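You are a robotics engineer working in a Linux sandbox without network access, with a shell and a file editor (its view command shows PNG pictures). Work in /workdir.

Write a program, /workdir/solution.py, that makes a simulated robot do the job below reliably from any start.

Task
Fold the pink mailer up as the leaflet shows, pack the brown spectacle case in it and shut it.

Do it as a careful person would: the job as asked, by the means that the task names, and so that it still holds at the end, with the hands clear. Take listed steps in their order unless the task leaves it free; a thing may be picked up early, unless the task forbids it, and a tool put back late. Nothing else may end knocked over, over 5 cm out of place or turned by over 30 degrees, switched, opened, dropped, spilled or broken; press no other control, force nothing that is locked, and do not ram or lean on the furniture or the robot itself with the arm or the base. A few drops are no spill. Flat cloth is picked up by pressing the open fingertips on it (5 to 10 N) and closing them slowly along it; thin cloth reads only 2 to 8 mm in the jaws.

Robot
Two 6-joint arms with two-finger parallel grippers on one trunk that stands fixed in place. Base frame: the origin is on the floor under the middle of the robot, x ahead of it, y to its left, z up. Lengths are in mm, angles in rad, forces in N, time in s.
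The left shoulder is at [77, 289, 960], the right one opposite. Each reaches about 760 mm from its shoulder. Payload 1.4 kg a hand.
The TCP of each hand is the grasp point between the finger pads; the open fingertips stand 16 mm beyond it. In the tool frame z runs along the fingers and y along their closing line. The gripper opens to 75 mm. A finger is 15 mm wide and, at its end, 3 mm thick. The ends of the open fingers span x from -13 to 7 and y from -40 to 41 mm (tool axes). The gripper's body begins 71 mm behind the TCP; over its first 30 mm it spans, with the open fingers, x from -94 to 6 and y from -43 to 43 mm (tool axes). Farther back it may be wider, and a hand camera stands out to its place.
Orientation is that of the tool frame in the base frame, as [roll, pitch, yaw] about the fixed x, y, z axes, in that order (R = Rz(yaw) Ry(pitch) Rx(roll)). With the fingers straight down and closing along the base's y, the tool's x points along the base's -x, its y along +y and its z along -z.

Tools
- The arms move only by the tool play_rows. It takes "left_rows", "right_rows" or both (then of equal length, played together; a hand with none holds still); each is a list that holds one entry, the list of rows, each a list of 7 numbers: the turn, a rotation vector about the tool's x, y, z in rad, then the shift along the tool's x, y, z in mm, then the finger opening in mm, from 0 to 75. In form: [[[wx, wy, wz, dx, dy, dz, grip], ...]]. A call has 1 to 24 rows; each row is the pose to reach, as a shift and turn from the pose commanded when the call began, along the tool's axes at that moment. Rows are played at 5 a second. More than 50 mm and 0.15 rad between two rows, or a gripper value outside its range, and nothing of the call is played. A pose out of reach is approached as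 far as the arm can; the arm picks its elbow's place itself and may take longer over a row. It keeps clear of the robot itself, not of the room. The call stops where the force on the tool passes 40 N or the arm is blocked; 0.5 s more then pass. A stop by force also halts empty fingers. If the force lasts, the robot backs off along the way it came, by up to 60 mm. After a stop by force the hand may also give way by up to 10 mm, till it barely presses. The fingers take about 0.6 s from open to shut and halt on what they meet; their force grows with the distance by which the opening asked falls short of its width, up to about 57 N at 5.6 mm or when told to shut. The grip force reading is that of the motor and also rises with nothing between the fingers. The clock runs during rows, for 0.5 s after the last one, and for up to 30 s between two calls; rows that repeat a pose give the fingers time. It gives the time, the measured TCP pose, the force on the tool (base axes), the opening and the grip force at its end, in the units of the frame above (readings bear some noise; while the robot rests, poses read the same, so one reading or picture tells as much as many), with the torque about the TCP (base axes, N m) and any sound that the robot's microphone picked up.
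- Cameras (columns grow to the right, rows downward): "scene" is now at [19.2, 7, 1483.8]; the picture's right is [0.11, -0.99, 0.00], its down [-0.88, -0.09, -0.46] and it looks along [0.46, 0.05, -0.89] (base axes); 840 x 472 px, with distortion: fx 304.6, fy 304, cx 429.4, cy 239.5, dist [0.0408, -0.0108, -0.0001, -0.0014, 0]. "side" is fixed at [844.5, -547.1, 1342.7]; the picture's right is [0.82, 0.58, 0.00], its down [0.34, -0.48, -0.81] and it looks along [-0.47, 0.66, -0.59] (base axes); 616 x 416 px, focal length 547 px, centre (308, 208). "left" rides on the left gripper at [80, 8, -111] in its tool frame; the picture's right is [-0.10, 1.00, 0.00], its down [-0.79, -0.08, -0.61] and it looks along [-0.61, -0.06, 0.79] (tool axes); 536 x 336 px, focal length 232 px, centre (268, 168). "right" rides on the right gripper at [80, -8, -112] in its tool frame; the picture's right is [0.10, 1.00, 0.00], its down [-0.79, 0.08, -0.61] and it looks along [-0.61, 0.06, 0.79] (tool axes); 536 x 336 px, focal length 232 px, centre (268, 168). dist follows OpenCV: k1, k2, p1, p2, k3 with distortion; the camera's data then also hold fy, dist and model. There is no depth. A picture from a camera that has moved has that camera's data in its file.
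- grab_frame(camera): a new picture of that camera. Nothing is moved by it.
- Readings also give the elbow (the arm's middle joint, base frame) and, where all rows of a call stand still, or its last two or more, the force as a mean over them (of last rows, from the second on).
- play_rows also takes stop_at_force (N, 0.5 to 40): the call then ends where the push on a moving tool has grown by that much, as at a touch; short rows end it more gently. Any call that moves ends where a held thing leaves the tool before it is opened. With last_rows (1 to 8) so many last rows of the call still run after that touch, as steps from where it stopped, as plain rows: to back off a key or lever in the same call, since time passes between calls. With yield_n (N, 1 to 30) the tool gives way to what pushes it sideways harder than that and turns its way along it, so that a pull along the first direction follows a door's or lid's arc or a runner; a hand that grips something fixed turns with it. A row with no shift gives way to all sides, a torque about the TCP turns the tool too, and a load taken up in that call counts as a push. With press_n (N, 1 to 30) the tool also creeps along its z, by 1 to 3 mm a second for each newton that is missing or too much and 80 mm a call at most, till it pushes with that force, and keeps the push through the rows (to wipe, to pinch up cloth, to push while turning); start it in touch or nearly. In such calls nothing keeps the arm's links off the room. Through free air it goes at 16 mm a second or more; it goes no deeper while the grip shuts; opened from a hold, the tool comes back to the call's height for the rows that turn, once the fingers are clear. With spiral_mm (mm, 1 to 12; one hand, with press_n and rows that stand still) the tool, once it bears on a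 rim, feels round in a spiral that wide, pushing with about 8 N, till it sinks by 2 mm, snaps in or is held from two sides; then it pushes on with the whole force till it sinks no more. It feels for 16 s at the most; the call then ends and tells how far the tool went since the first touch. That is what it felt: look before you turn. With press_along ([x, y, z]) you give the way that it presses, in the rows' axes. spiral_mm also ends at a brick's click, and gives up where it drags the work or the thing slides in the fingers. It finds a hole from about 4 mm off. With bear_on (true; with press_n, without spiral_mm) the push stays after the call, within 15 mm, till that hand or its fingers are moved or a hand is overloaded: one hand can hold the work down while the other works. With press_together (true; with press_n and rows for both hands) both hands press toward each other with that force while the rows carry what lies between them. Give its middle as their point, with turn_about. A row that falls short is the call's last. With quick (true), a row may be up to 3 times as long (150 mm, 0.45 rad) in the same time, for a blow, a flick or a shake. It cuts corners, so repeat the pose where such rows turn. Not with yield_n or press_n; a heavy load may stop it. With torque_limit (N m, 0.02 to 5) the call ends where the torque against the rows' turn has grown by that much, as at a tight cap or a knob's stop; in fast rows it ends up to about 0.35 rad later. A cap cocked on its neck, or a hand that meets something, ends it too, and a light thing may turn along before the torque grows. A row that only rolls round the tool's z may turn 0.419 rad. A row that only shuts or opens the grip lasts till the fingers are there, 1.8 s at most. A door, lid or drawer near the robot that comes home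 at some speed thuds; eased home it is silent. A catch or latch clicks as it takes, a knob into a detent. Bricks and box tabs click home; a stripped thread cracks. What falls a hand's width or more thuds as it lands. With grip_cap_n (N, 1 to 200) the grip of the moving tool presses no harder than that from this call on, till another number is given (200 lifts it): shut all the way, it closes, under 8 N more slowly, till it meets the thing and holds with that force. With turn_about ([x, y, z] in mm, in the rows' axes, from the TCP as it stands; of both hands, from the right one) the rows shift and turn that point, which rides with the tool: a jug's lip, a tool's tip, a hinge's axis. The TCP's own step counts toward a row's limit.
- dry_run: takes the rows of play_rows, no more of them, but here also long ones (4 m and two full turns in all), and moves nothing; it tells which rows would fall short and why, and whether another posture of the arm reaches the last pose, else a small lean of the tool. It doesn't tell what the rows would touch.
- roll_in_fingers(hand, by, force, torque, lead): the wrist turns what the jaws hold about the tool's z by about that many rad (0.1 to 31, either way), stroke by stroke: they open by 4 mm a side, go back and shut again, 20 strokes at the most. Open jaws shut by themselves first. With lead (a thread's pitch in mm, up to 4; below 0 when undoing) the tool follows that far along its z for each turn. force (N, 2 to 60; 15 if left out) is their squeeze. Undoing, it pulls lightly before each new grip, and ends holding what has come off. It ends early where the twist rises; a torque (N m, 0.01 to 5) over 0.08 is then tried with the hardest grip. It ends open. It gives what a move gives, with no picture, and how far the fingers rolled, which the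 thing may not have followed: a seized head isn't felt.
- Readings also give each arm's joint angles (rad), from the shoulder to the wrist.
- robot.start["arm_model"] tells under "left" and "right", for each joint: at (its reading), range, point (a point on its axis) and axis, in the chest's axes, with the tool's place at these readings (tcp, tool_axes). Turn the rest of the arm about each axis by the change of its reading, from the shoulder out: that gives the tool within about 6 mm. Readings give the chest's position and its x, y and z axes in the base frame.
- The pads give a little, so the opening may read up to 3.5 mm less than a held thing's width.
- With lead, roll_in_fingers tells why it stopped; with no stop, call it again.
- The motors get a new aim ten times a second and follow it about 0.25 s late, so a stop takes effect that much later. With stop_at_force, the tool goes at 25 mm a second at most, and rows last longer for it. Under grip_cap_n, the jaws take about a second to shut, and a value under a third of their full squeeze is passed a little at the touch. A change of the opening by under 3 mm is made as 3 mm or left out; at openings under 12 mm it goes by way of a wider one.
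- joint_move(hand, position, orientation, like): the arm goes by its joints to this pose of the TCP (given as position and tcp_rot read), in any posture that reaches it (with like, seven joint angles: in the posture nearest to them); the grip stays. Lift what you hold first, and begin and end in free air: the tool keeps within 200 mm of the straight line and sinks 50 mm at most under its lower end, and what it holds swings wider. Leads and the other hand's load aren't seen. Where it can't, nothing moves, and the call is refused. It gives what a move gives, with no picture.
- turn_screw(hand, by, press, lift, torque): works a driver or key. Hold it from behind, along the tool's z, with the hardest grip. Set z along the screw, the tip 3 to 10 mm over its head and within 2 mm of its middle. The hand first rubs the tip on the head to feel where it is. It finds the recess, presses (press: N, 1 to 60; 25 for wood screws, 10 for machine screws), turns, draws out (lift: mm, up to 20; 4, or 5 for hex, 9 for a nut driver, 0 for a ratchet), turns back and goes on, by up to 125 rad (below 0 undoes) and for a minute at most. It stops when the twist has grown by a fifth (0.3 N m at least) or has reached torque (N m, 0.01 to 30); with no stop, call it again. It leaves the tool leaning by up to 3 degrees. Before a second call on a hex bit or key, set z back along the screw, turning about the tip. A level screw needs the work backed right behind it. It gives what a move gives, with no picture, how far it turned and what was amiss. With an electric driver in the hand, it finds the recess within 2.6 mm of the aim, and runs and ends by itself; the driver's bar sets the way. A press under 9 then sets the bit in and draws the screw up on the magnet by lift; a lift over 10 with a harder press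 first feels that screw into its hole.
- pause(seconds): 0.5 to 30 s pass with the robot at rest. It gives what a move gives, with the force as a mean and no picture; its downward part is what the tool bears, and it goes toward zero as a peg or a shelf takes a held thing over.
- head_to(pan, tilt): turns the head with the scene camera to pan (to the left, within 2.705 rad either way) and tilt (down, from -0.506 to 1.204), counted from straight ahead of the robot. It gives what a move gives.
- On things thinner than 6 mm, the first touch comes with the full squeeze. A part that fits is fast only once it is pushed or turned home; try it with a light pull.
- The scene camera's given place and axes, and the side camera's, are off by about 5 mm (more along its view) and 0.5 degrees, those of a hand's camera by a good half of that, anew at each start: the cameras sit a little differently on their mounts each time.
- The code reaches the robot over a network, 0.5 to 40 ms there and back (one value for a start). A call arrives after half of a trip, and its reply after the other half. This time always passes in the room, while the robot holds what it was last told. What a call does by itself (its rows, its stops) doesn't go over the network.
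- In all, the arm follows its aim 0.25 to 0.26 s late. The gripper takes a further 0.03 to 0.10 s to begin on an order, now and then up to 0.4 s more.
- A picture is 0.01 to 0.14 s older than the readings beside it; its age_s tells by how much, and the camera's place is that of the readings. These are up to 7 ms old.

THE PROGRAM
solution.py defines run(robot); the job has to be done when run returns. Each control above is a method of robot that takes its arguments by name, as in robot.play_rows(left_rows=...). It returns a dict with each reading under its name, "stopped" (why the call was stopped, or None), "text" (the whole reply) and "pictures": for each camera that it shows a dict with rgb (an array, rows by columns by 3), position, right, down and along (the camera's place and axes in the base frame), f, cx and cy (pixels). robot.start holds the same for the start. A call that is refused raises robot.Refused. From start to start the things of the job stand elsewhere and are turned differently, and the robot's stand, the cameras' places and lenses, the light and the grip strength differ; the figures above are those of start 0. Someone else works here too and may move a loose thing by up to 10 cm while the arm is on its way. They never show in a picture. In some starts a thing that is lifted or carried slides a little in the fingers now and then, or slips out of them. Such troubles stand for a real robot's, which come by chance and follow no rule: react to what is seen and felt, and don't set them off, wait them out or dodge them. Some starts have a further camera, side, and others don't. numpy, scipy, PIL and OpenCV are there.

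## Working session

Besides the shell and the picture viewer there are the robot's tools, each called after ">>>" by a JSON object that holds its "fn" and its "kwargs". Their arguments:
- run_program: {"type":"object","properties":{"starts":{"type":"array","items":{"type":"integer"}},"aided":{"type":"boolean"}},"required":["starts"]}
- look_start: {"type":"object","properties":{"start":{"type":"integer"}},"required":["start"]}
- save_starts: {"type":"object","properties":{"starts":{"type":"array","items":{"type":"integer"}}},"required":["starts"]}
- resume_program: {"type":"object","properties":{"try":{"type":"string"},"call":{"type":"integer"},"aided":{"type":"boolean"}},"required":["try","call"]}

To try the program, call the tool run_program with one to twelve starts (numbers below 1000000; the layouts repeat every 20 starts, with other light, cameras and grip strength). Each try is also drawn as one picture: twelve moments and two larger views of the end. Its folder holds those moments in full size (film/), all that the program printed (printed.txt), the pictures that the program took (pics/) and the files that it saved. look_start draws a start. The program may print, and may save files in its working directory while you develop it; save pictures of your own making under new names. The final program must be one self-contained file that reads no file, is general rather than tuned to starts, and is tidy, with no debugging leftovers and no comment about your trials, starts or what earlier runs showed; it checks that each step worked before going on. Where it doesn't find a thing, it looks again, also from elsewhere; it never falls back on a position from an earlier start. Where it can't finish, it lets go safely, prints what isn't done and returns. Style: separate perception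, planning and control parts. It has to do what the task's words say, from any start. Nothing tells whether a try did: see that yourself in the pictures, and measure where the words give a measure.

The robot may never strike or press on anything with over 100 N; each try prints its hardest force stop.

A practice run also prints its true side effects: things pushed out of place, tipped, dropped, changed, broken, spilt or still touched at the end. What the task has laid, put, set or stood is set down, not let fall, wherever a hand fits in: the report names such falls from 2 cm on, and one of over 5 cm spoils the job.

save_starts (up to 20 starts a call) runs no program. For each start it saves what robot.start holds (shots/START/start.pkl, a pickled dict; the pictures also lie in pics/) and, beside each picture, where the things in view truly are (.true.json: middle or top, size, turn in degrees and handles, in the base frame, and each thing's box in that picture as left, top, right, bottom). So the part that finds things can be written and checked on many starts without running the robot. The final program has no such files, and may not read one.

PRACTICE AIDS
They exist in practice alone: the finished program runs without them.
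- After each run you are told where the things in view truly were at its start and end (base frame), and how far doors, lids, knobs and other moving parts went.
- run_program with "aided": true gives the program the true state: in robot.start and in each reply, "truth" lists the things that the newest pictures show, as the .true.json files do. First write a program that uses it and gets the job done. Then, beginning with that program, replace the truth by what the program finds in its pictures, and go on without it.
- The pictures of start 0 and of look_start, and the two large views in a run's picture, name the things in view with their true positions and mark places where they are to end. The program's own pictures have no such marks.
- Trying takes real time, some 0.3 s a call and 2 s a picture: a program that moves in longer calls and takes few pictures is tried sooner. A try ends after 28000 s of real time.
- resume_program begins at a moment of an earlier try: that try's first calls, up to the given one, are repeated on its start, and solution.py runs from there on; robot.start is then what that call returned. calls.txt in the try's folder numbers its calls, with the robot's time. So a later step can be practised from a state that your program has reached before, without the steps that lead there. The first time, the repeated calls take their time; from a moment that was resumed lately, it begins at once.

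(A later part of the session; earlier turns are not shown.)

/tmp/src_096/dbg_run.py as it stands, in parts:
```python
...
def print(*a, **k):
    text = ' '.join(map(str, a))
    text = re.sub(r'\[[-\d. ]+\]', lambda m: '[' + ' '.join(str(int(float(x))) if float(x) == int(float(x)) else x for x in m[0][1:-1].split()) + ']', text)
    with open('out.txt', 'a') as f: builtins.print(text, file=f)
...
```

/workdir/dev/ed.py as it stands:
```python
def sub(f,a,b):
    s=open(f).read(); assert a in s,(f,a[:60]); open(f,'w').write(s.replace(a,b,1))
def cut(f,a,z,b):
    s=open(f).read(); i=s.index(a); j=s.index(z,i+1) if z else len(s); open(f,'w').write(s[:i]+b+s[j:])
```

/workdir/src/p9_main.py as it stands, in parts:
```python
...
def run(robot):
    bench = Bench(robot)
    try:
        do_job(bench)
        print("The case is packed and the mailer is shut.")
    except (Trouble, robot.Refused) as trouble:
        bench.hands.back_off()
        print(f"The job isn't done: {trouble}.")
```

```bash
cd /workdir/src; python3 - <<'E'
exec(open('/workdir/dev/ed.py').read())
sub('p9_main.py','except (Trouble, robot.Refused) as trouble:','except (Trouble, robot.Refused, ValueError) as trouble:')
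E
./mkclean; tail -22 ../solution.py
```

```text
2540 lines
            raise Trouble(f"the step '{task.name}' doesn't succeed")
        bench.attempt(task.step, *task.details)
        bench.look()


def do_job(bench):
    bench.survey()
    park_case(bench, apply(work_frame(bench.table), PARKING))
    bench.overlook()
    bench.look()
    work_through(bench)
    bench.rest(*SIDES)


def run(robot):
    bench = Bench(robot)
    try:
        do_job(bench)
        print("The case is packed and the mailer is shut.")
    except (Trouble, robot.Refused, ValueError) as trouble:
        bench.hands.back_off()
        print(f"The job isn't done: {trouble}.")
```

>>> {"fn": "run_program", "kwargs": {"starts": [200,221,242,263,284,305,326,347,368,389]}}

```text
start 200: the program ran to its end; ended at 1351 s after 778 calls; force stops 0; side effects: none; picture: runs/150_start200/film.png
truly, at the start (base frame, mm): pink mailer middle [401.0, 27.0, 741.0], turned -80.0 degrees; brown spectacle case middle [606.0, -123.0, 756.0], turned -175.0 degrees; pink mailer inside top [405.0, 28.0, 743.0], turned -80.0 degrees; pink mailer right front ear middle [342.0, -105.0, 741.0], turned to -0.0 degrees (shut 90.0, open 0.0); pink mailer front wall middle [321.0, 13.0, 741.0], turned to 0.0 degrees (shut 90.0, open 0.0); pink mailer right outer wall middle [423.0, -95.0, 741.0], turned to -0.0 degrees (shut 90.0, open 0.0); pink mailer right wall top middle [428.0, -123.0, 741.0], turned to 0.0 degrees (shut 90.0, open 0.0); pink mailer right inner wall middle [433.0, -151.0, 741.0], turned to 0.0 degrees (shut 90.0, open 0.0); pink mailer left front ear middle [301.0, 131.0, 741.0], turned to -0.0 degrees (shut 90.0, open 0.0); pink mailer right back ear middle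 [501.0, -77.0, 741.0], turned to 0.0 degrees (shut 90.0, open 0.0); pink mailer left outer wall middle [380.0, 149.0, 741.0], turned to -0.0 degrees (shut 90.0, open 0.0); pink mailer back wall middle [482.0, 41.0, 741.0], turned to -0.0 degrees (shut 90.0, open 0.0); pink mailer left wall top middle [375.0, 178.0, 741.0], turned to 0.0 degrees (shut 90.0, open 0.0); pink mailer left inner wall middle [370.0, 206.0, 741.0], turned to 0.0 degrees (shut 90.0, open 0.0); pink mailer right lid wing middle [581.0, -48.0, 741.0], turned to 0.0 degrees (shut 90.0, open 0.0); pink mailer left back ear middle [460.0, 159.0, 741.0], turned to 0.0 degrees (shut 90.0, open 0.0)
truly, at the end (base frame, mm): pink mailer middle [369.0, 12.0, 741.0], turned -93.0 degrees; brown spectacle case middle [369.0, 8.0, 759.0], turned -95.0 degrees; pink mailer inside top [373.0, 12.0, 743.0], turned -93.0 degrees; pink mailer left wall top middle [374.0, 107.0, 792.0], turned to 91.0 degrees (shut 90.0, open 0.0); pink mailer left front ear middle [342.0, 109.0, 766.0], turned to 89.5 degrees (shut 90.0, open 0.0); pink mailer left outer wall middle [374.0, 111.0, 767.0], turned to 89.4 degrees (shut 90.0, open 0.0); pink mailer left inner wall middle [374.0, 103.0, 767.0], turned to 88.2 degrees (shut 90.0, open 0.0); pink mailer left lid wing middle [373.0, 96.0, 772.0], turned to 98.3 degrees (shut 90.0, open 0.0); pink mailer left back ear middle [405.0, 106.0, 765.0], turned to 89.5 degrees (shut 90.0, open 0.0); pink mailer right wall top middle [364.0, -83.0, 792.0], turned to 90.6 degrees (shut 90.0, open 0.0); pink mailer right front ear middle [332.0, -81.0, 766.0], turned to 89.5 degrees (shut 90.0, open 0.0); pink mailer right outer wall middle [364.0, -86.0, 767.0], turned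 to 89.5 degrees (shut 90.0, open 0.0); pink mailer right inner wall middle [364.0, -79.0, 767.0], turned to 89.3 degrees (shut 90.0, open 0.0); pink mailer right lid wing middle [364.0, -72.0, 772.0], turned to 98.1 degrees (shut 90.0, open 0.0); pink mailer right back ear middle [395.0, -84.0, 765.0], turned to 89.5 degrees (shut 90.0, open 0.0); pink mailer front wall middle [312.0, 15.0, 767.0], turned to 89.1 degrees (shut 90.0, open 0.0)
truly, parts that move: pink mailer right front ear turns from 90 (shut) to 0 (open) degrees: -0 at the start, -74.3 to 154.5 on the way, 89.5 at the end; pink mailer front wall turns from 90 (shut) to 0 (open) degrees: 0 at the start, 0 to 159.8 on the way, 89.1 at the end; pink mailer right outer wall turns from 90 (shut) to 0 (open) degrees: -0 at the start, -0.1 to 90.9 on the way, 89.5 at the end; pink mailer right wall top turns from 90 (shut) to 0 (open) degrees: 0 at the start, -0.1 to 105.6 on the way, 90.6 at the end; pink mailer right inner wall turns from 90 (shut) to 0 (open) degrees: 0 at the start, -1.8 to 110.3 on the way, 89.3 at the end; pink mailer left front ear turns from 90 (shut) to 0 (open) degrees: -0 at the start, -74.3 to 172 on the way, 89.5 at the end; pink mailer right back ear turns from 90 (shut) to 0 (open) degrees: 0 at the start, -5.9 to 155.9 on the way, 89.5 at the end; pink mailer left outer wall turns from 90 (shut) to 0 (open) degrees: -0 at the start, -7.5 to 90.5 on the way, 89.4 at the end
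The case is packed and the mailer is shut.

start 221: the program ran to its end; ended at 1177 s after 684 calls; force stops 0; side effects: none; picture: runs/150_start221/film.png
truly, at the start (base frame, mm): pink mailer middle [473.0, 84.0, 741.0], turned -68.0 degrees; brown spectacle case middle [722.0, -31.0, 756.0], turned -129.0 degrees; pink mailer inside top [477.0, 85.0, 743.0], turned -68.0 degrees; pink mailer left front ear middle [354.0, 165.0, 741.0], turned to -0.0 degrees (shut 90.0, open 0.0); pink mailer front wall middle [397.0, 54.0, 741.0], turned to 0.0 degrees (shut 90.0, open 0.0); pink mailer left outer wall middle [428.0, 199.0, 741.0], turned to -0.0 degrees (shut 90.0, open 0.0); pink mailer left wall top middle [417.0, 226.0, 741.0], turned to 0.0 degrees (shut 90.0, open 0.0); pink mailer left inner wall middle [407.0, 252.0, 741.0], turned to 0.0 degrees (shut 90.0, open 0.0); pink mailer right front ear middle [442.0, -57.0, 741.0], turned to -0.0 degrees (shut 90.0, open 0.0); pink mailer left back ear middle [505.0, 225.0, 741.0], turned to 0.0 degrees (shut 90.0, open 0.0); pink mailer right outer wall middle [519.0, -31.0, 741.0], turned to -0.0 degrees (shut 90.0, open 0.0); pink mailer right wall top middle [529.0, -58.0, 741.0], turned to 0.0 degrees (shut 90.0, open 0.0); pink mailer right inner wall middle [540.0, -85.0, 741.0], turned to 0.0 degrees (shut 90.0, open 0.0); pink mailer back wall middle [550.0, 114.0, 741.0], turned to -0.0 degrees (shut 90.0, open 0.0); pink mailer left lid wing middle [587.0, 242.0, 741.0], turned to 0.0 degrees (shut 90.0, open 0.0); pink mailer right back ear middle [592.0, 2.0, 741.0], turned to 0.0 degrees (shut 90.0, open 0.0)
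truly, at the end (base frame, mm): pink mailer middle [394.0, 59.0, 741.0], turned -87.0 degrees; brown spectacle case middle [414.0, 60.0, 759.0], turned -82.0 degrees; pink mailer inside top [398.0, 59.0, 743.0], turned -87.0 degrees; pink mailer left wall top middle [388.0, 154.0, 792.0], turned to 90.8 degrees (shut 90.0, open 0.0); pink mailer left front ear middle [356.0, 152.0, 766.0], turned to 89.5 degrees (shut 90.0, open 0.0); pink mailer left outer wall middle [388.0, 158.0, 767.0], turned to 89.4 degrees (shut 90.0, open 0.0); pink mailer left inner wall middle [388.0, 150.0, 767.0], turned to 88.4 degrees (shut 90.0, open 0.0); pink mailer left lid wing middle [389.0, 143.0, 772.0], turned to 97.9 degrees (shut 90.0, open 0.0); pink mailer left back ear middle [419.0, 156.0, 765.0], turned to 89.5 degrees (shut 90.0, open 0.0); pink mailer front wall middle [337.0, 56.0, 767.0], turned to 89.2 degrees (shut 90.0, open 0.0); pink mailer lid middle [394.0, 59.0, 790.0], turned to 91.1 degrees (shut 90.0, open 0.0); pink mailer tuck flap middle [340.0, 56.0, 766.0], turned to 88.3 degrees (shut 90.0, open 0.0); pink mailer right wall top middle [399.0, -36.0, 793.0], turned to 90.0 degrees (shut 90.0, open 0.0); pink mailer right front ear middle [367.0, -38.0, 766.0], turned to 89.5 degrees (shut 90.0, open 0.0); pink mailer back wall middle [449.0, 62.0, 767.0], turned to 91.3 degrees (shut 90.0, open 0.0); pink mailer right outer wall middle [399.0, -39.0, 767.0], turned to 89.4 degrees (shut 90.0, open 0.0)
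truly, parts that move: pink mailer left front ear turns from 90 (shut) to 0 (open) degrees: -0 at the start, -57.9 to 169.7 on the way, 89.5 at the end; pink mailer front wall turns from 90 (shut) to 0 (open) degrees: 0 at the start, 0 to 155.4 on the way, 89.2 at the end; pink mailer left outer wall turns from 90 (shut) to 0 (open) degrees: -0 at the start, -2.9 to 90.5 on the way, 89.4 at the end; pink mailer left wall top turns from 90 (shut) to 0 (open) degrees: 0 at the start, -0.1 to 99.1 on the way, 90.8 at the end; pink mailer left inner wall turns from 90 (shut) to 0 (open) degrees: 0 at the start, 0 to 108.3 on the way, 88.4 at the end; pink mailer right front ear turns from 90 (shut) to 0 (open) degrees: -0 at the start, -57.9 to 157.7 on the way, 89.5 at the end; pink mailer left back ear turns from 90 (shut) to 0 (open) degrees: 0 at the start, -20.3 to 157.7 on the way, 89.5 at the end; pink mailer right outer wall turns from 90 (shut) to 0 (open) degrees: -0 at the start, -0.1 to 91.5 on the way, 89.4 at the end
The case is packed and the mailer is shut.

start 242: the program ran to its end; ended at 1247 s after 705 calls; force stops 0; side effects: none; picture: runs/150_start242/film.png
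truly, at the start (base frame, mm): pink mailer middle [283.0, 103.0, 741.0], turned -9.0 degrees; brown spectacle case middle [575.0, -129.0, 756.0], turned -60.0 degrees; pink mailer inside top [284.0, 107.0, 743.0], turned -9.0 degrees; pink mailer lid middle [308.0, 264.0, 741.0], turned to -0.0 degrees (shut 90.0, open 0.0); pink mailer back wall middle [296.0, 185.0, 741.0], turned to -0.0 degrees (shut 90.0, open 0.0); pink mailer right lid wing middle [412.0, 250.0, 741.0], turned to 0.0 degrees (shut 90.0, open 0.0); pink mailer right back ear middle [414.0, 165.0, 741.0], turned to 0.0 degrees (shut 90.0, open 0.0); pink mailer tuck flap middle [320.0, 340.0, 741.0], turned to -0.0 degrees (shut 90.0, open 0.0); pink mailer left lid wing middle [204.0, 281.0, 741.0], turned to 0.0 degrees (shut 90.0, open 0.0); pink mailer left back ear middle [177.0, 201.0, 741.0], turned to 0.0 degrees (shut 90.0, open 0.0); pink mailer right outer wall middle [406.0, 85.0, 741.0], turned to -0.0 degrees (shut 90.0, open 0.0); pink mailer right wall top middle [434.0, 80.0, 741.0], turned to 0.0 degrees (shut 90.0, open 0.0); pink mailer left outer wall middle [161.0, 122.0, 741.0], turned to -0.0 degrees (shut 90.0, open 0.0); pink mailer right inner wall middle [462.0, 76.0, 741.0], turned to 0.0 degrees (shut 90.0, open 0.0); pink mailer front wall middle [271.0, 22.0, 741.0], turned to 0.0 degrees (shut 90.0, open 0.0); pink mailer left wall top middle [132.0, 126.0, 741.0], turned to 0.0 degrees (shut 90.0, open 0.0)
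truly, at the end (base frame, mm): pink mailer middle [396.0, 9.0, 741.0], turned -89.0 degrees; brown spectacle case middle [403.0, 9.0, 759.0], turned 93.0 degrees; pink mailer inside top [400.0, 9.0, 743.0], turned -89.0 degrees; pink mailer left wall top middle [394.0, 104.0, 793.0], turned to 87.8 degrees (shut 90.0, open 0.0); leaflet middle [583.0, 359.0, 873.0], turned -46.0 degrees; pink mailer left front ear middle [362.0, 103.0, 766.0], turned to 89.5 degrees (shut 90.0, open 0.0); pink mailer right wall top middle [399.0, -86.0, 793.0], turned to 87.9 degrees (shut 90.0, open 0.0); pink mailer right front ear middle [366.0, -87.0, 766.0], turned to 89.5 degrees (shut 90.0, open 0.0); pink mailer left outer wall middle [394.0, 108.0, 767.0], turned to 89.4 degrees (shut 90.0, open 0.0); pink mailer left inner wall middle [394.0, 100.0, 768.0], turned to 91.3 degrees (shut 90.0, open 0.0); pink mailer right outer wall middle [399.0, -90.0, 767.0], turned to 89.4 degrees (shut 90.0, open 0.0); pink mailer left lid wing middle [394.0, 93.0, 772.0], turned to 98.2 degrees (shut 90.0, open 0.0); pink mailer right inner wall middle [399.0, -82.0, 768.0], turned to 91.3 degrees (shut 90.0, open 0.0); pink mailer right lid wing middle [398.0, -75.0, 772.0], turned to 98.0 degrees (shut 90.0, open 0.0); pink mailer left back ear middle [425.0, 105.0, 765.0], turned to 89.5 degrees (shut 90.0, open 0.0); pink mailer right back ear middle [430.0, -85.0, 765.0], turned to 89.5 degrees (shut 90.0, open 0.0)
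truly, parts that move: pink mailer lid turns from 90 (shut) to 0 (open) degrees: -0 at the start, -5.5 to 91 on the way, 91 at the end; pink mailer back wall turns from 90 (shut) to 0 (open) degrees: -0 at the start, -0.1 to 144.6 on the way, 91.4 at the end; pink mailer right lid wing turns from 90 (shut) to 0 (open) degrees: 0 at the start, 0 to 172 on the way, 98 at the end; pink mailer right back ear turns from 90 (shut) to 0 (open) degrees: 0 at the start, -7.8 to 156.3 on the way, 89.5 at the end; pink mailer tuck flap turns from 90 (shut) to 0 (open) degrees: -0 at the start, -0 to 124 on the way, 88.5 at the end; pink mailer left lid wing turns from 90 (shut) to 0 (open) degrees: 0 at the start, 0 to 172 on the way, 98.2 at the end; pink mailer left back ear turns from 90 (shut) to 0 (open) degrees: 0 at the start, -21.9 to 156.2 on the way, 89.5 at the end; pink mailer right outer wall turns from 90 (shut) to 0 (open) degrees: -0 at the start, -0.1 to 90.6 on the way, 89.4 at the end
The case is packed and the mailer is shut.

start 263: the program ran to its end; ended at 1263 s after 732 calls; force stops 0; side effects: none; picture: runs/150_start263/film.png
truly, at the start (base frame, mm): pink mailer middle [282.0, 93.0, 741.0], turned -40.0 degrees; brown spectacle case middle [563.0, -41.0, 756.0], turned -128.0 degrees; pink mailer inside top [285.0, 96.0, 743.0], turned -40.0 degrees; pink mailer left lid wing middle [307.0, 286.0, 741.0], turned to 0.0 degrees (shut 90.0, open 0.0); pink mailer lid middle [387.0, 217.0, 741.0], turned to -0.0 degrees (shut 90.0, open 0.0); pink mailer back wall middle [335.0, 155.0, 741.0], turned to -0.0 degrees (shut 90.0, open 0.0); pink mailer left back ear middle [242.0, 231.0, 741.0], turned to 0.0 degrees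 (shut 90.0, open 0.0); pink mailer tuck flap middle [436.0, 276.0, 741.0], turned to -0.0 degrees (shut 90.0, open 0.0); pink mailer left outer wall middle [187.0, 172.0, 741.0], turned to -0.0 degrees (shut 90.0, open 0.0); pink mailer right lid wing middle [468.0, 150.0, 741.0], turned to 0.0 degrees (shut 90.0, open 0.0); pink mailer left wall top middle [165.0, 191.0, 741.0], turned to 0.0 degrees (shut 90.0, open 0.0); pink mailer right back ear middle [426.0, 77.0, 741.0], turned to 0.0 degrees (shut 90.0, open 0.0); pink mailer left inner wall middle [143.0, 209.0, 741.0], turned to 0.0 degrees (shut 90.0, open 0.0); pink mailer right outer wall middle [377.0, 13.0, 741.0], turned to -0.0 degrees (shut 90.0, open 0.0); pink mailer front wall middle [229.0, 30.0, 741.0], turned to 0.0 degrees (shut 90.0, open 0.0); pink mailer left front ear middle [139.0, 108.0, 741.0], turned to -0.0 degrees (shut 90.0, open 0.0)
truly, at the end (base frame, mm): pink mailer middle [409.0, -14.0, 741.0], turned -90.0 degrees; brown spectacle case middle [412.0, -15.0, 759.0], turned -89.0 degrees; pink mailer inside top [413.0, -14.0, 743.0], turned -90.0 degrees; pink mailer left wall top middle [409.0, 81.0, 792.0], turned to 92.3 degrees (shut 90.0, open 0.0); pink mailer right wall top middle [409.0, -109.0, 793.0], turned to 90.2 degrees (shut 90.0, open 0.0); pink mailer right front ear middle [377.0, -109.0, 766.0], turned to 89.5 degrees (shut 90.0, open 0.0); pink mailer left front ear middle [376.0, 81.0, 766.0], turned to 89.5 degrees (shut 90.0, open 0.0); pink mailer left outer wall middle [408.0, 84.0, 767.0], turned to 89.5 degrees (shut 90.0, open 0.0); pink mailer right outer wall middle [409.0, -113.0, 767.0], turned to 89.5 degrees (shut 90.0, open 0.0); leaflet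 middle [626.0, 327.0, 873.0], turned -38.0 degrees; pink mailer left inner wall middle [409.0, 77.0, 767.0], turned to 86.9 degrees (shut 90.0, open 0.0); pink mailer right inner wall middle [409.0, -106.0, 767.0], turned to 89.9 degrees (shut 90.0, open 0.0); pink mailer left lid wing middle [408.0, 70.0, 772.0], turned to 97.6 degrees (shut 90.0, open 0.0); pink mailer right lid wing middle [408.0, -99.0, 772.0], turned to 98.1 degrees (shut 90.0, open 0.0); pink mailer left back ear middle [440.0, 81.0, 765.0], turned to 89.5 degrees (shut 90.0, open 0.0); pink mailer right back ear middle [440.0, -109.0, 765.0], turned to 89.5 degrees (shut 90.0, open 0.0)
truly, parts that move: pink mailer left lid wing turns from 90 (shut) to 0 (open) degrees: 0 at the start, -1.1 to 172 on the way, 97.6 at the end; pink mailer lid turns from 90 (shut) to 0 (open) degrees: -0 at the start, -4.3 to 91.1 on the way, 91.1 at the end; pink mailer back wall turns from 90 (shut) to 0 (open) degrees: -0 at the start, -0.1 to 143.1 on the way, 91.3 at the end; pink mailer left back ear turns from 90 (shut) to 0 (open) degrees: 0 at the start, -18.6 to 160.5 on the way, 89.5 at the end; pink mailer tuck flap turns from 90 (shut) to 0 (open) degrees: -0 at the start, -0 to 120.1 on the way, 88.4 at the end; pink mailer left outer wall turns from 90 (shut) to 0 (open) degrees: -0 at the start, -5.7 to 90.5 on the way, 89.5 at the end; pink mailer right lid wing turns from 90 (shut) to 0 (open) degrees: 0 at the start, 0 to 172 on the way, 98.1 at the end; pink mailer left wall top turns from 90 (shut) to 0 (open) degrees: 0 at the start, -0.2 to 105.5 on the way, 92.3 at the end
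The case is packed and the mailer is shut.

start 284: the program ran to its end; ended at 1220 s after 703 calls; force stops 0; side effects: none; picture: runs/150_start284/film.png
truly, at the start (base frame, mm): pink mailer middle [247.0, 118.0, 741.0], turned -42.0 degrees; brown spectacle case middle [552.0, -35.0, 756.0], turned -73.0 degrees; pink mailer inside top [250.0, 121.0, 743.0], turned -42.0 degrees; pink mailer lid middle [356.0, 239.0, 741.0], turned to -0.0 degrees (shut 90.0, open 0.0); pink mailer back wall middle [302.0, 179.0, 741.0], turned to -0.0 degrees (shut 90.0, open 0.0); pink mailer left lid wing middle [279.0, 311.0, 741.0], turned to 0.0 degrees (shut 90.0, open 0.0); pink mailer left back ear middle [213.0, 258.0, 741.0], turned to 0.0 degrees (shut 90.0, open 0.0); pink mailer tuck flap middle [408.0, 295.0, 741.0], turned to -0.0 degrees (shut 90.0, open 0.0); pink mailer right lid wing middle [435.0, 169.0, 741.0], turned to 0.0 degrees (shut 90.0, open 0.0); pink mailer left outer wall middle [155.0, 202.0, 741.0], turned to -0.0 degrees (shut 90.0, open 0.0); pink mailer right back ear middle [390.0, 98.0, 741.0], turned to 0.0 degrees (shut 90.0, open 0.0); pink mailer left wall top middle [134.0, 221.0, 741.0], turned to 0.0 degrees (shut 90.0, open 0.0); pink mailer left inner wall middle [113.0, 240.0, 741.0], turned to 0.0 degrees (shut 90.0, open 0.0); leaflet middle [518.0, 439.0, 873.0], turned -47.0 degrees; pink mailer right outer wall middle [339.0, 35.0, 741.0], turned to -0.0 degrees (shut 90.0, open 0.0); pink mailer front wall middle [192.0, 58.0, 741.0], turned to 0.0 degrees (shut 90.0, open 0.0)
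truly, at the end (base frame, mm): pink mailer middle [388.0, 8.0, 741.0], turned -88.0 degrees; brown spectacle case middle [395.0, 7.0, 759.0], turned -87.0 degrees; pink mailer inside top [392.0, 8.0, 743.0], turned -88.0 degrees; leaflet middle [518.0, 439.0, 873.0], turned -47.0 degrees; pink mailer left wall top middle [386.0, 103.0, 793.0], turned to 90.5 degrees (shut 90.0, open 0.0); pink mailer right wall top middle [391.0, -87.0, 793.0], turned to 89.6 degrees (shut 90.0, open 0.0); pink mailer right front ear middle [359.0, -88.0, 766.0], turned to 89.5 degrees (shut 90.0, open 0.0); pink mailer left outer wall middle [385.0, 106.0, 767.0], turned to 89.4 degrees (shut 90.0, open 0.0); pink mailer left inner wall middle [386.0, 99.0, 767.0], turned to 88.7 degrees (shut 90.0, open 0.0); pink mailer right outer wall middle [391.0, -91.0, 767.0], turned to 89.4 degrees (shut 90.0, open 0.0); pink mailer left lid wing middle [385.0, 92.0, 772.0], turned to 98.2 degrees (shut 90.0, open 0.0); pink mailer right inner wall middle [391.0, -84.0, 768.0], turned to 89.6 degrees (shut 90.0, open 0.0); pink mailer right lid wing middle [390.0, -77.0, 772.0], turned to 98.2 degrees (shut 90.0, open 0.0); pink mailer left back ear middle [417.0, 104.0, 765.0], turned to 89.5 degrees (shut 90.0, open 0.0); pink mailer right back ear middle [422.0, -86.0, 765.0], turned to 89.5 degrees (shut 90.0, open 0.0); pink mailer front wall middle [331.0, 6.0, 767.0], turned to 89.2 degrees (shut 90.0, open 0.0)
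truly, parts that move: pink mailer lid turns from 90 (shut) to 0 (open) degrees: -0 at the start, -5.2 to 91.1 on the way, 91.1 at the end; pink mailer back wall turns from 90 (shut) to 0 (open) degrees: -0 at the start, -0.2 to 144.1 on the way, 91.3 at the end; pink mailer left lid wing turns from 90 (shut) to 0 (open) degrees: 0 at the start, 0 to 172 on the way, 98.2 at the end; pink mailer left back ear turns from 90 (shut) to 0 (open) degrees: 0 at the start, -20.5 to 157.6 on the way, 89.5 at the end; pink mailer tuck flap turns from 90 (shut) to 0 (open) degrees: -0 at the start, -0 to 127.6 on the way, 88.4 at the end; pink mailer right lid wing turns from 90 (shut) to 0 (open) degrees: 0 at the start, 0 to 172 on the way, 98.2 at the end; pink mailer left outer wall turns from 90 (shut) to 0 (open) degrees: -0 at the start, -2.2 to 90.5 on the way, 89.4 at the end; pink mailer right back ear turns from 90 (shut) to 0 (open) degrees: 0 at the start, -7.2 to 156.4 on the way, 89.5 at the end
The case is packed and the mailer is shut.

start 305: the program ran to its end; ended at 1158 s after 669 calls; force stops 0; side effects: none; picture: runs/150_start305/film.png
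truly, at the start (base frame, mm): pink mailer middle [370.0, 111.0, 741.0], turned -59.0 degrees; brown spectacle case middle [672.0, -19.0, 756.0], turned -26.0 degrees; pink mailer inside top [374.0, 113.0, 743.0], turned -59.0 degrees; pink mailer left outer wall middle [307.0, 217.0, 741.0], turned to -0.0 degrees (shut 90.0, open 0.0); pink mailer left front ear middle [240.0, 172.0, 741.0], turned to -0.0 degrees (shut 90.0, open 0.0); pink mailer left wall top middle [292.0, 242.0, 741.0], turned to 0.0 degrees (shut 90.0, open 0.0); pink mailer left inner wall middle [278.0, 266.0, 741.0], turned to 0.0 degrees (shut 90.0, open 0.0); pink mailer front wall middle [300.0, 69.0, 741.0], turned to 0.0 degrees (shut 90.0, open 0.0); pink mailer left back ear middle [379.0, 255.0, 741.0], turned to 0.0 degrees (shut 90.0, open 0.0); pink mailer back wall middle [441.0, 152.0, 741.0], turned to -0.0 degrees (shut 90.0, open 0.0); pink mailer left lid wing middle [458.0, 285.0, 741.0], turned to 0.0 degrees (shut 90.0, open 0.0); pink mailer right front ear middle [362.0, -34.0, 741.0], turned to -0.0 degrees (shut 90.0, open 0.0); pink mailer lid middle [510.0, 193.0, 741.0], turned to -0.0 degrees (shut 90.0, open 0.0); pink mailer right outer wall middle [434.0, 4.0, 741.0], turned to -0.0 degrees (shut 90.0, open 0.0); pink mailer right back ear middle [501.0, 49.0, 741.0], turned to 0.0 degrees (shut 90.0, open 0.0); pink mailer right wall top middle [448.0, -21.0, 741.0], turned to 0.0 degrees (shut 90.0, open 0.0)
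truly, at the end (base frame, mm): pink mailer middle [420.0, 50.0, 741.0], turned -85.0 degrees; brown spectacle case middle [439.0, 52.0, 759.0], turned 98.0 degrees; pink mailer inside top [424.0, 51.0, 743.0], turned -85.0 degrees; pink mailer left wall top middle [411.0, 145.0, 792.0], turned to 92.0 degrees (shut 90.0, open 0.0); pink mailer left front ear middle [379.0, 142.0, 766.0], turned to 89.5 degrees (shut 90.0, open 0.0); pink mailer left outer wall middle [410.0, 148.0, 767.0], turned to 89.5 degrees (shut 90.0, open 0.0); pink mailer left inner wall middle [411.0, 141.0, 767.0], turned to 87.2 degrees (shut 90.0, open 0.0); pink mailer left lid wing middle [411.0, 134.0, 772.0], turned to 97.5 degrees (shut 90.0, open 0.0); pink mailer left back ear middle [442.0, 148.0, 765.0], turned to 89.5 degrees (shut 90.0, open 0.0); pink mailer lid middle [420.0, 50.0, 790.0], turned to 91.1 degrees (shut 90.0, open 0.0); pink mailer front wall middle [363.0, 45.0, 767.0], turned to 89.1 degrees (shut 90.0, open 0.0); pink mailer tuck flap middle [366.0, 45.0, 766.0], turned to 88.4 degrees (shut 90.0, open 0.0); pink mailer right wall top middle [429.0, -45.0, 793.0], turned to 89.2 degrees (shut 90.0, open 0.0); pink mailer right front ear middle [397.0, -47.0, 766.0], turned to 89.5 degrees (shut 90.0, open 0.0); pink mailer right outer wall middle [429.0, -48.0, 767.0], turned to 89.4 degrees (shut 90.0, open 0.0); pink mailer right inner wall middle [428.0, -41.0, 768.0], turned to 90.0 degrees (shut 90.0, open 0.0)
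truly, parts that move: pink mailer left outer wall turns from 90 (shut) to 0 (open) degrees: -0 at the start, -1.5 to 90.5 on the way, 89.5 at the end; pink mailer left front ear turns from 90 (shut) to 0 (open) degrees: -0 at the start, -73.3 to 171.7 on the way, 89.5 at the end; pink mailer left wall top turns from 90 (shut) to 0 (open) degrees: 0 at the start, -0.1 to 98.9 on the way, 92 at the end; pink mailer left inner wall turns from 90 (shut) to 0 (open) degrees: 0 at the start, -0.1 to 104 on the way, 87.2 at the end; pink mailer front wall turns from 90 (shut) to 0 (open) degrees: 0 at the start, 0 to 159.5 on the way, 89.1 at the end; pink mailer left back ear turns from 90 (shut) to 0 (open) degrees: 0 at the start, -18.3 to 159.4 on the way, 89.5 at the end; pink mailer back wall turns from 90 (shut) to 0 (open) degrees: -0 at the start, -0.1 to 143 on the way, 91.3 at the end; pink mailer left lid wing turns from 90 (shut) to 0 (open) degrees: 0 at the start, -0.4 to 172 on the way, 97.5 at the end
The case is packed and the mailer is shut.

start 326: the program ran to its end; ended at 1275 s after 728 calls; force stops 0; side effects: none; picture: runs/150_start326/film.png
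truly, at the start (base frame, mm): pink mailer middle [375.0, 155.0, 741.0], turned -53.0 degrees; brown spectacle case middle [625.0, 82.0, 756.0], turned -34.0 degrees; pink mailer inside top [379.0, 157.0, 743.0], turned -53.0 degrees; pink mailer left back ear middle [368.0, 299.0, 741.0], turned to 0.0 degrees (shut 90.0, open 0.0); pink mailer left outer wall middle [301.0, 254.0, 741.0], turned to -0.0 degrees (shut 90.0, open 0.0); pink mailer left wall top middle [283.0, 277.0, 741.0], turned to 0.0 degrees (shut 90.0, open 0.0); pink mailer left inner wall middle [266.0, 300.0, 741.0], turned to 0.0 degrees (shut 90.0, open 0.0); pink mailer back wall middle [441.0, 204.0, 741.0], turned to -0.0 degrees (shut 90.0, open 0.0); pink mailer left lid wing middle [443.0, 338.0, 741.0], turned to 0.0 degrees (shut 90.0, open 0.0); pink mailer left front ear middle [239.0, 202.0, 741.0], turned to -0.0 degrees (shut 90.0, open 0.0); pink mailer lid middle [505.0, 253.0, 741.0], turned to -0.0 degrees (shut 90.0, open 0.0); pink mailer front wall middle [310.0, 106.0, 741.0], turned to 0.0 degrees (shut 90.0, open 0.0); pink mailer tuck flap middle [567.0, 299.0, 741.0], turned to -0.0 degrees (shut 90.0, open 0.0); pink mailer right back ear middle [512.0, 108.0, 741.0], turned to 0.0 degrees (shut 90.0, open 0.0); pink mailer right outer wall middle [450.0, 56.0, 741.0], turned to -0.0 degrees (shut 90.0, open 0.0); pink mailer right lid wing middle [570.0, 169.0, 741.0], turned to 0.0 degrees (shut 90.0, open 0.0)
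truly, at the end (base frame, mm): pink mailer middle [394.0, 65.0, 741.0], turned -84.0 degrees; brown spectacle case middle [406.0, 66.0, 759.0], turned 98.0 degrees; pink mailer inside top [398.0, 66.0, 743.0], turned -84.0 degrees; pink mailer left wall top middle [385.0, 160.0, 793.0], turned to 89.5 degrees (shut 90.0, open 0.0); pink mailer left front ear middle [353.0, 157.0, 766.0], turned to 89.5 degrees (shut 90.0, open 0.0); pink mailer left outer wall middle [385.0, 163.0, 767.0], turned to 89.4 degrees (shut 90.0, open 0.0); pink mailer left inner wall middle [385.0, 156.0, 768.0], turned to 89.7 degrees (shut 90.0, open 0.0); pink mailer left lid wing middle [386.0, 148.0, 772.0], turned to 100.9 degrees (shut 90.0, open 0.0); pink mailer left back ear middle [416.0, 163.0, 765.0], turned to 89.5 degrees (shut 90.0, open 0.0); pink mailer lid middle [395.0, 65.0, 790.0], turned to 91.1 degrees (shut 90.0, open 0.0); pink mailer front wall middle [338.0, 60.0, 767.0], turned to 89.1 degrees (shut 90.0, open 0.0); pink mailer tuck flap middle [341.0, 60.0, 766.0], turned to 88.4 degrees (shut 90.0, open 0.0); pink mailer back wall middle [450.0, 71.0, 767.0], turned to 91.3 degrees (shut 90.0, open 0.0); pink mailer right wall top middle [403.0, -30.0, 793.0], turned to 88.1 degrees (shut 90.0, open 0.0); pink mailer right front ear middle [371.0, -32.0, 766.0], turned to 89.5 degrees (shut 90.0, open 0.0); pink mailer right outer wall middle [404.0, -33.0, 767.0], turned to 89.4 degrees (shut 90.0, open 0.0)
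truly, parts that move: pink mailer left back ear turns from 90 (shut) to 0 (open) degrees: 0 at the start, -22.3 to 154.7 on the way, 89.5 at the end; pink mailer left outer wall turns from 90 (shut) to 0 (open) degrees: -0 at the start, -3.5 to 90.5 on the way, 89.4 at the end; pink mailer left wall top turns from 90 (shut) to 0 (open) degrees: 0 at the start, 0 to 98.5 on the way, 89.5 at the end; pink mailer left inner wall turns from 90 (shut) to 0 (open) degrees: 0 at the start, 0 to 109.5 on the way, 89.7 at the end; pink mailer back wall turns from 90 (shut) to 0 (open) degrees: -0 at the start, -0.1 to 144.7 on the way, 91.3 at the end; pink mailer left lid wing turns from 90 (shut) to 0 (open) degrees: 0 at the start, 0 to 172 on the way, 100.9 at the end; pink mailer left front ear turns from 90 (shut) to 0 (open) degrees: -0 at the start, -76 to 167.6 on the way, 89.5 at the end; pink mailer lid turns from 90 (shut) to 0 (open) degrees: -0 at the start, -4.5 to 91.1 on the way, 91.1 at the end
The case is packed and the mailer is shut.

start 347: the program ran to its end; ended at 1307 s after 746 calls; force stops 0; side effects: none; picture: runs/150_start347/film.png
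truly, at the start (base frame, mm): pink mailer middle [417.0, -6.0, 741.0], turned -12.0 degrees; brown spectacle case middle [655.0, -174.0, 756.0], turned -77.0 degrees; pink mailer inside top [418.0, -2.0, 743.0], turned -12.0 degrees; pink mailer front wall middle [400.0, -86.0, 741.0], turned to 0.0 degrees (shut 90.0, open 0.0); pink mailer left front ear middle [284.0, -60.0, 741.0], turned to -0.0 degrees (shut 90.0, open 0.0); pink mailer left back ear middle [317.0, 98.0, 741.0], turned to 0.0 degrees (shut 90.0, open 0.0); pink mailer left inner wall middle [240.0, 32.0, 741.0], turned to 0.0 degrees (shut 90.0, open 0.0); pink mailer left wall top middle [268.0, 26.0, 741.0], turned to 0.0 degrees (shut 90.0, open 0.0); pink mailer left outer wall middle [296.0, 20.0, 741.0], turned to -0.0 degrees (shut 90.0, open 0.0); pink mailer right front ear middle [518.0, -109.0, 741.0], turned to -0.0 degrees (shut 90.0, open 0.0); pink mailer left lid wing middle [348.0, 176.0, 741.0], turned to 0.0 degrees (shut 90.0, open 0.0); pink mailer back wall middle [434.0, 75.0, 741.0], turned to -0.0 degrees (shut 90.0, open 0.0); pink mailer lid middle [451.0, 153.0, 741.0], turned to -0.0 degrees (shut 90.0, open 0.0); pink mailer right outer wall middle [539.0, -31.0, 741.0], turned to -0.0 degrees (shut 90.0, open 0.0); pink mailer right wall top middle [567.0, -37.0, 741.0], turned to 0.0 degrees (shut 90.0, open 0.0); pink mailer tuck flap middle [467.0, 228.0, 741.0], turned to -0.0 degrees (shut 90.0, open 0.0)
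truly, at the end (base frame, mm): pink mailer middle [407.0, -10.0, 741.0], turned -92.0 degrees; brown spectacle case middle [411.0, -14.0, 759.0], turned 91.0 degrees; pink mailer inside top [411.0, -10.0, 743.0], turned -92.0 degrees; pink mailer right wall top middle [404.0, -106.0, 793.0], turned to 89.3 degrees (shut 90.0, open 0.0); pink mailer left wall top middle [410.0, 85.0, 793.0], turned to 90.4 degrees (shut 90.0, open 0.0); pink mailer right front ear middle [372.0, -104.0, 766.0], turned to 89.5 degrees (shut 90.0, open 0.0); pink mailer left front ear middle [378.0, 86.0, 766.0], turned to 89.5 degrees (shut 90.0, open 0.0); pink mailer right outer wall middle [404.0, -109.0, 767.0], turned to 89.4 degrees (shut 90.0, open 0.0); pink mailer left outer wall middle [410.0, 88.0, 767.0], turned to 89.4 degrees (shut 90.0, open 0.0); pink mailer right inner wall middle [404.0, -102.0, 768.0], turned to 89.9 degrees (shut 90.0, open 0.0); pink mailer left inner wall middle [410.0, 81.0, 767.0], turned to 88.8 degrees (shut 90.0, open 0.0); pink mailer right lid wing middle [404.0, -95.0, 772.0], turned to 98.3 degrees (shut 90.0, open 0.0); pink mailer left lid wing middle [409.0, 74.0, 772.0], turned to 98.0 degrees (shut 90.0, open 0.0); pink mailer right back ear middle [435.0, -106.0, 765.0], turned to 89.5 degrees (shut 90.0, open 0.0); pink mailer left back ear middle [441.0, 84.0, 765.0], turned to 89.5 degrees (shut 90.0, open 0.0); leaflet middle [663.0, 300.0, 873.0], turned -36.0 degrees
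truly, parts that move: pink mailer front wall turns from 90 (shut) to 0 (open) degrees: 0 at the start, -0.1 to 160.6 on the way, 89.2 at the end; pink mailer left front ear turns from 90 (shut) to 0 (open) degrees: -0 at the start, -77 to 170 on the way, 89.5 at the end; pink mailer left back ear turns from 90 (shut) to 0 (open) degrees: 0 at the start, -20.2 to 158.7 on the way, 89.5 at the end; pink mailer left inner wall turns from 90 (shut) to 0 (open) degrees: 0 at the start, -0.1 to 109.2 on the way, 88.8 at the end; pink mailer left wall top turns from 90 (shut) to 0 (open) degrees: 0 at the start, -0.5 to 95.2 on the way, 90.4 at the end; pink mailer left outer wall turns from 90 (shut) to 0 (open) degrees: -0 at the start, -8 to 90.5 on the way, 89.4 at the end; pink mailer right front ear turns from 90 (shut) to 0 (open) degrees: -0 at the start, -77 to 155.3 on the way, 89.5 at the end; pink mailer left lid wing turns from 90 (shut) to 0 (open) degrees: 0 at the start, -0.8 to 172 on the way, 98 at the end
The case is packed and the mailer is shut.

start 368: the program ran to its end; ended at 1252 s after 700 calls; force stops 0; side effects: none; picture: runs/150_start368/film.png
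truly, at the start (base frame, mm): pink mailer middle [394.0, 85.0, 741.0], turned -23.0 degrees; brown spectacle case middle [653.0, 0.0, 756.0], turned 94.0 degrees; pink mailer inside top [396.0, 89.0, 743.0], turned -23.0 degrees; pink mailer left back ear middle [315.0, 206.0, 741.0], turned to 0.0 degrees (shut 90.0, open 0.0); pink mailer front wall middle [363.0, 10.0, 741.0], turned to 0.0 degrees (shut 90.0, open 0.0); pink mailer left lid wing middle [360.0, 277.0, 741.0], turned to 0.0 degrees (shut 90.0, open 0.0); pink mailer left outer wall middle [280.0, 133.0, 741.0], turned to -0.0 degrees (shut 90.0, open 0.0); pink mailer back wall middle [426.0, 161.0, 741.0], turned to -0.0 degrees (shut 90.0, open 0.0); pink mailer left wall top middle [253.0, 144.0, 741.0], turned to 0.0 degrees (shut 90.0, open 0.0); pink mailer lid middle [457.0, 235.0, 741.0], turned to -0.0 degrees (shut 90.0, open 0.0); pink mailer left inner wall middle [227.0, 155.0, 741.0], turned to 0.0 degrees (shut 90.0, open 0.0); pink mailer right front ear middle [474.0, -35.0, 741.0], turned to -0.0 degrees (shut 90.0, open 0.0); pink mailer left front ear middle [253.0, 57.0, 741.0], turned to -0.0 degrees (shut 90.0, open 0.0); pink mailer tuck flap middle [487.0, 306.0, 741.0], turned to -0.0 degrees (shut 90.0, open 0.0); pink mailer right outer wall middle [509.0, 37.0, 741.0], turned to -0.0 degrees (shut 90.0, open 0.0); pink mailer right back ear middle [536.0, 114.0, 741.0], turned to 0.0 degrees (shut 90.0, open 0.0)
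truly, at the end (base frame, mm): pink mailer middle [407.0, 12.0, 741.0], turned -88.0 degrees; brown spectacle case middle [415.0, 11.0, 759.0], turned -86.0 degrees; pink mailer inside top [411.0, 12.0, 743.0], turned -88.0 degrees; pink mailer left wall top middle [404.0, 107.0, 792.0], turned to 92.3 degrees (shut 90.0, open 0.0); pink mailer left front ear middle [372.0, 106.0, 766.0], turned to 89.5 degrees (shut 90.0, open 0.0); pink mailer left outer wall middle [404.0, 110.0, 767.0], turned to 89.5 degrees (shut 90.0, open 0.0); pink mailer left inner wall middle [404.0, 103.0, 767.0], turned to 86.9 degrees (shut 90.0, open 0.0); pink mailer left lid wing middle [404.0, 96.0, 772.0], turned to 97.6 degrees (shut 90.0, open 0.0); pink mailer right wall top middle [410.0, -83.0, 793.0], turned to 90.4 degrees (shut 90.0, open 0.0); pink mailer left back ear middle [435.0, 108.0, 765.0], turned to 89.5 degrees (shut 90.0, open 0.0); pink mailer right front ear middle [377.0, -84.0, 766.0], turned to 89.5 degrees (shut 90.0, open 0.0); pink mailer right outer wall middle [410.0, -87.0, 767.0], turned to 89.5 degrees (shut 90.0, open 0.0); pink mailer right inner wall middle [409.0, -80.0, 767.0], turned to 89.7 degrees (shut 90.0, open 0.0); pink mailer right lid wing middle [409.0, -73.0, 772.0], turned to 97.8 degrees (shut 90.0, open 0.0); pink mailer right back ear middle [441.0, -82.0, 765.0], turned to 89.5 degrees (shut 90.0, open 0.0); pink mailer front wall middle [350.0, 10.0, 767.0], turned to 89.2 degrees (shut 90.0, open 0.0)
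truly, parts that move: pink mailer left back ear turns from 90 (shut) to 0 (open) degrees: 0 at the start, -19.6 to 158.3 on the way, 89.5 at the end; pink mailer front wall turns from 90 (shut) to 0 (open) degrees: 0 at the start, 0 to 160.3 on the way, 89.2 at the end; pink mailer left lid wing turns from 90 (shut) to 0 (open) degrees: 0 at the start, 0 to 172 on the way, 97.6 at the end; pink mailer left outer wall turns from 90 (shut) to 0 (open) degrees: -0 at the start, -2.6 to 90.5 on the way, 89.5 at the end; pink mailer back wall turns from 90 (shut) to 0 (open) degrees: -0 at the start, -0.1 to 143.5 on the way, 91.3 at the end; pink mailer left wall top turns from 90 (shut) to 0 (open) degrees: 0 at the start, -0.1 to 103 on the way, 92.3 at the end; pink mailer lid turns from 90 (shut) to 0 (open) degrees: -0 at the start, -3.7 to 91.1 on the way, 91.1 at the end; pink mailer left inner wall turns from 90 (shut) to 0 (open) degrees: 0 at the start, 0 to 108.5 on the way, 86.9 at the end
The case is packed and the mailer is shut.

start 389: the program ran to its end; ended at 1331 s after 781 calls; force stops 0; side effects: none; picture: runs/150_start389/film.png
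truly, at the start (base frame, mm): pink mailer middle [378.0, 250.0, 741.0], turned -15.0 degrees; brown spectacle case middle [622.0, -6.0, 756.0], turned -87.0 degrees; pink mailer inside top [379.0, 253.0, 743.0], turned -15.0 degrees; pink mailer left outer wall middle [258.0, 282.0, 741.0], turned to -0.0 degrees (shut 90.0, open 0.0); pink mailer left back ear middle [283.0, 358.0, 741.0], turned to 0.0 degrees (shut 90.0, open 0.0); pink mailer left wall top middle [230.0, 289.0, 741.0], turned to 0.0 degrees (shut 90.0, open 0.0); pink mailer left inner wall middle [203.0, 296.0, 741.0], turned to 0.0 degrees (shut 90.0, open 0.0); pink mailer back wall middle [399.0, 329.0, 741.0], turned to -0.0 degrees (shut 90.0, open 0.0); pink mailer left front ear middle [241.0, 202.0, 741.0], turned to -0.0 degrees (shut 90.0, open 0.0); pink mailer left lid wing middle [318.0, 435.0, 741.0], turned to 0.0 degrees (shut 90.0, open 0.0); pink mailer front wall middle [357.0, 171.0, 741.0], turned to 0.0 degrees (shut 90.0, open 0.0); pink mailer lid middle [420.0, 406.0, 741.0], turned to -0.0 degrees (shut 90.0, open 0.0); pink mailer right outer wall middle [497.0, 217.0, 741.0], turned to -0.0 degrees (shut 90.0, open 0.0); pink mailer right back ear middle [514.0, 297.0, 741.0], turned to 0.0 degrees (shut 90.0, open 0.0); pink mailer tuck flap middle [440.0, 481.0, 741.0], turned to -0.0 degrees (shut 90.0, open 0.0); pink mailer right front ear middle [472.0, 141.0, 741.0], turned to -0.0 degrees (shut 90.0, open 0.0)
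truly, at the end (base frame, mm): pink mailer middle [405.0, 101.0, 741.0], turned -77.0 degrees; brown spectacle case middle [413.0, 102.0, 759.0], turned -77.0 degrees; pink mailer inside top [409.0, 102.0, 743.0], turned -77.0 degrees; pink mailer left wall top middle [384.0, 194.0, 792.0], turned to 93.6 degrees (shut 90.0, open 0.0); pink mailer left front ear middle [352.0, 187.0, 766.0], turned to 89.5 degrees (shut 90.0, open 0.0); pink mailer left outer wall middle [383.0, 197.0, 767.0], turned to 89.5 degrees (shut 90.0, open 0.0); pink mailer left inner wall middle [385.0, 190.0, 767.0], turned to 85.6 degrees (shut 90.0, open 0.0); pink mailer left lid wing middle [386.0, 184.0, 772.0], turned to 97.9 degrees (shut 90.0, open 0.0); pink mailer left back ear middle [414.0, 201.0, 765.0], turned to 89.5 degrees (shut 90.0, open 0.0); pink mailer lid middle [406.0, 102.0, 790.0], turned to 91.1 degrees (shut 90.0, open 0.0); pink mailer front wall middle [350.0, 88.0, 767.0], turned to 89.2 degrees (shut 90.0, open 0.0); pink mailer tuck flap middle [353.0, 89.0, 766.0], turned to 88.4 degrees (shut 90.0, open 0.0); pink mailer back wall middle [460.0, 114.0, 767.0], turned to 91.3 degrees (shut 90.0, open 0.0); leaflet middle [625.0, 530.0, 873.0], turned -35.0 degrees; pink mailer right lid wing middle [424.0, 19.0, 772.0], turned to 98.7 degrees (shut 90.0, open 0.0); pink mailer right wall top middle [427.0, 9.0, 793.0], turned to 87.9 degrees (shut 90.0, open 0.0)
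truly, parts that move: pink mailer left outer wall turns from 90 (shut) to 0 (open) degrees: -0 at the start, -2.4 to 90.5 on the way, 89.5 at the end; pink mailer left back ear turns from 90 (shut) to 0 (open) degrees: 0 at the start, -23.9 to 158.8 on the way, 89.5 at the end; pink mailer left wall top turns from 90 (shut) to 0 (open) degrees: 0 at the start, 0 to 99.1 on the way, 93.6 at the end; pink mailer left inner wall turns from 90 (shut) to 0 (open) degrees: 0 at the start, -0.1 to 103.3 on the way, 85.6 at the end; pink mailer back wall turns from 90 (shut) to 0 (open) degrees: -0 at the start, -0.1 to 145.2 on the way, 91.3 at the end; pink mailer left front ear turns from 90 (shut) to 0 (open) degrees: -0 at the start, -69.8 to 155.6 on the way, 89.5 at the end; pink mailer left lid wing turns from 90 (shut) to 0 (open) degrees: 0 at the start, 0 to 172 on the way, 97.9 at the end; pink mailer front wall turns from 90 (shut) to 0 (open) degrees: 0 at the start, -0.1 to 158.7 on the way, 89.2 at the end
The case is packed and the mailer is shut.
```

```bash
cd /workdir; cp solution.py dev/solution_150.py; ls runs/150_start200/film runs/150_start200 | head -40; ls runs/150_start200/pics | tail -8; python3 -c "
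from PIL import Image
print(Image.open('runs/150_start200/film.png').size)"; cat runs/150_*/printed.txt | sort | uniq -c
```

```text
runs/150_start200:
calls.txt
film
film.png
pics
printed.txt
solution.py

runs/150_start200/film:
00_0s.png
01_86s.png
02_151s.png
03_316s.png
04_486s.png
05_626s.png
06_833s.png
07_922s.png
08_1007s.png
09_1133s.png
10_1237s.png
11_1351s.png
814_scene.json
814_scene.png
821_left.json
821_left.png
822_right.json
822_right.png
823_scene.json
823_scene.png
(1280, 1000)
     10 The case is packed and the mailer is shut.
```

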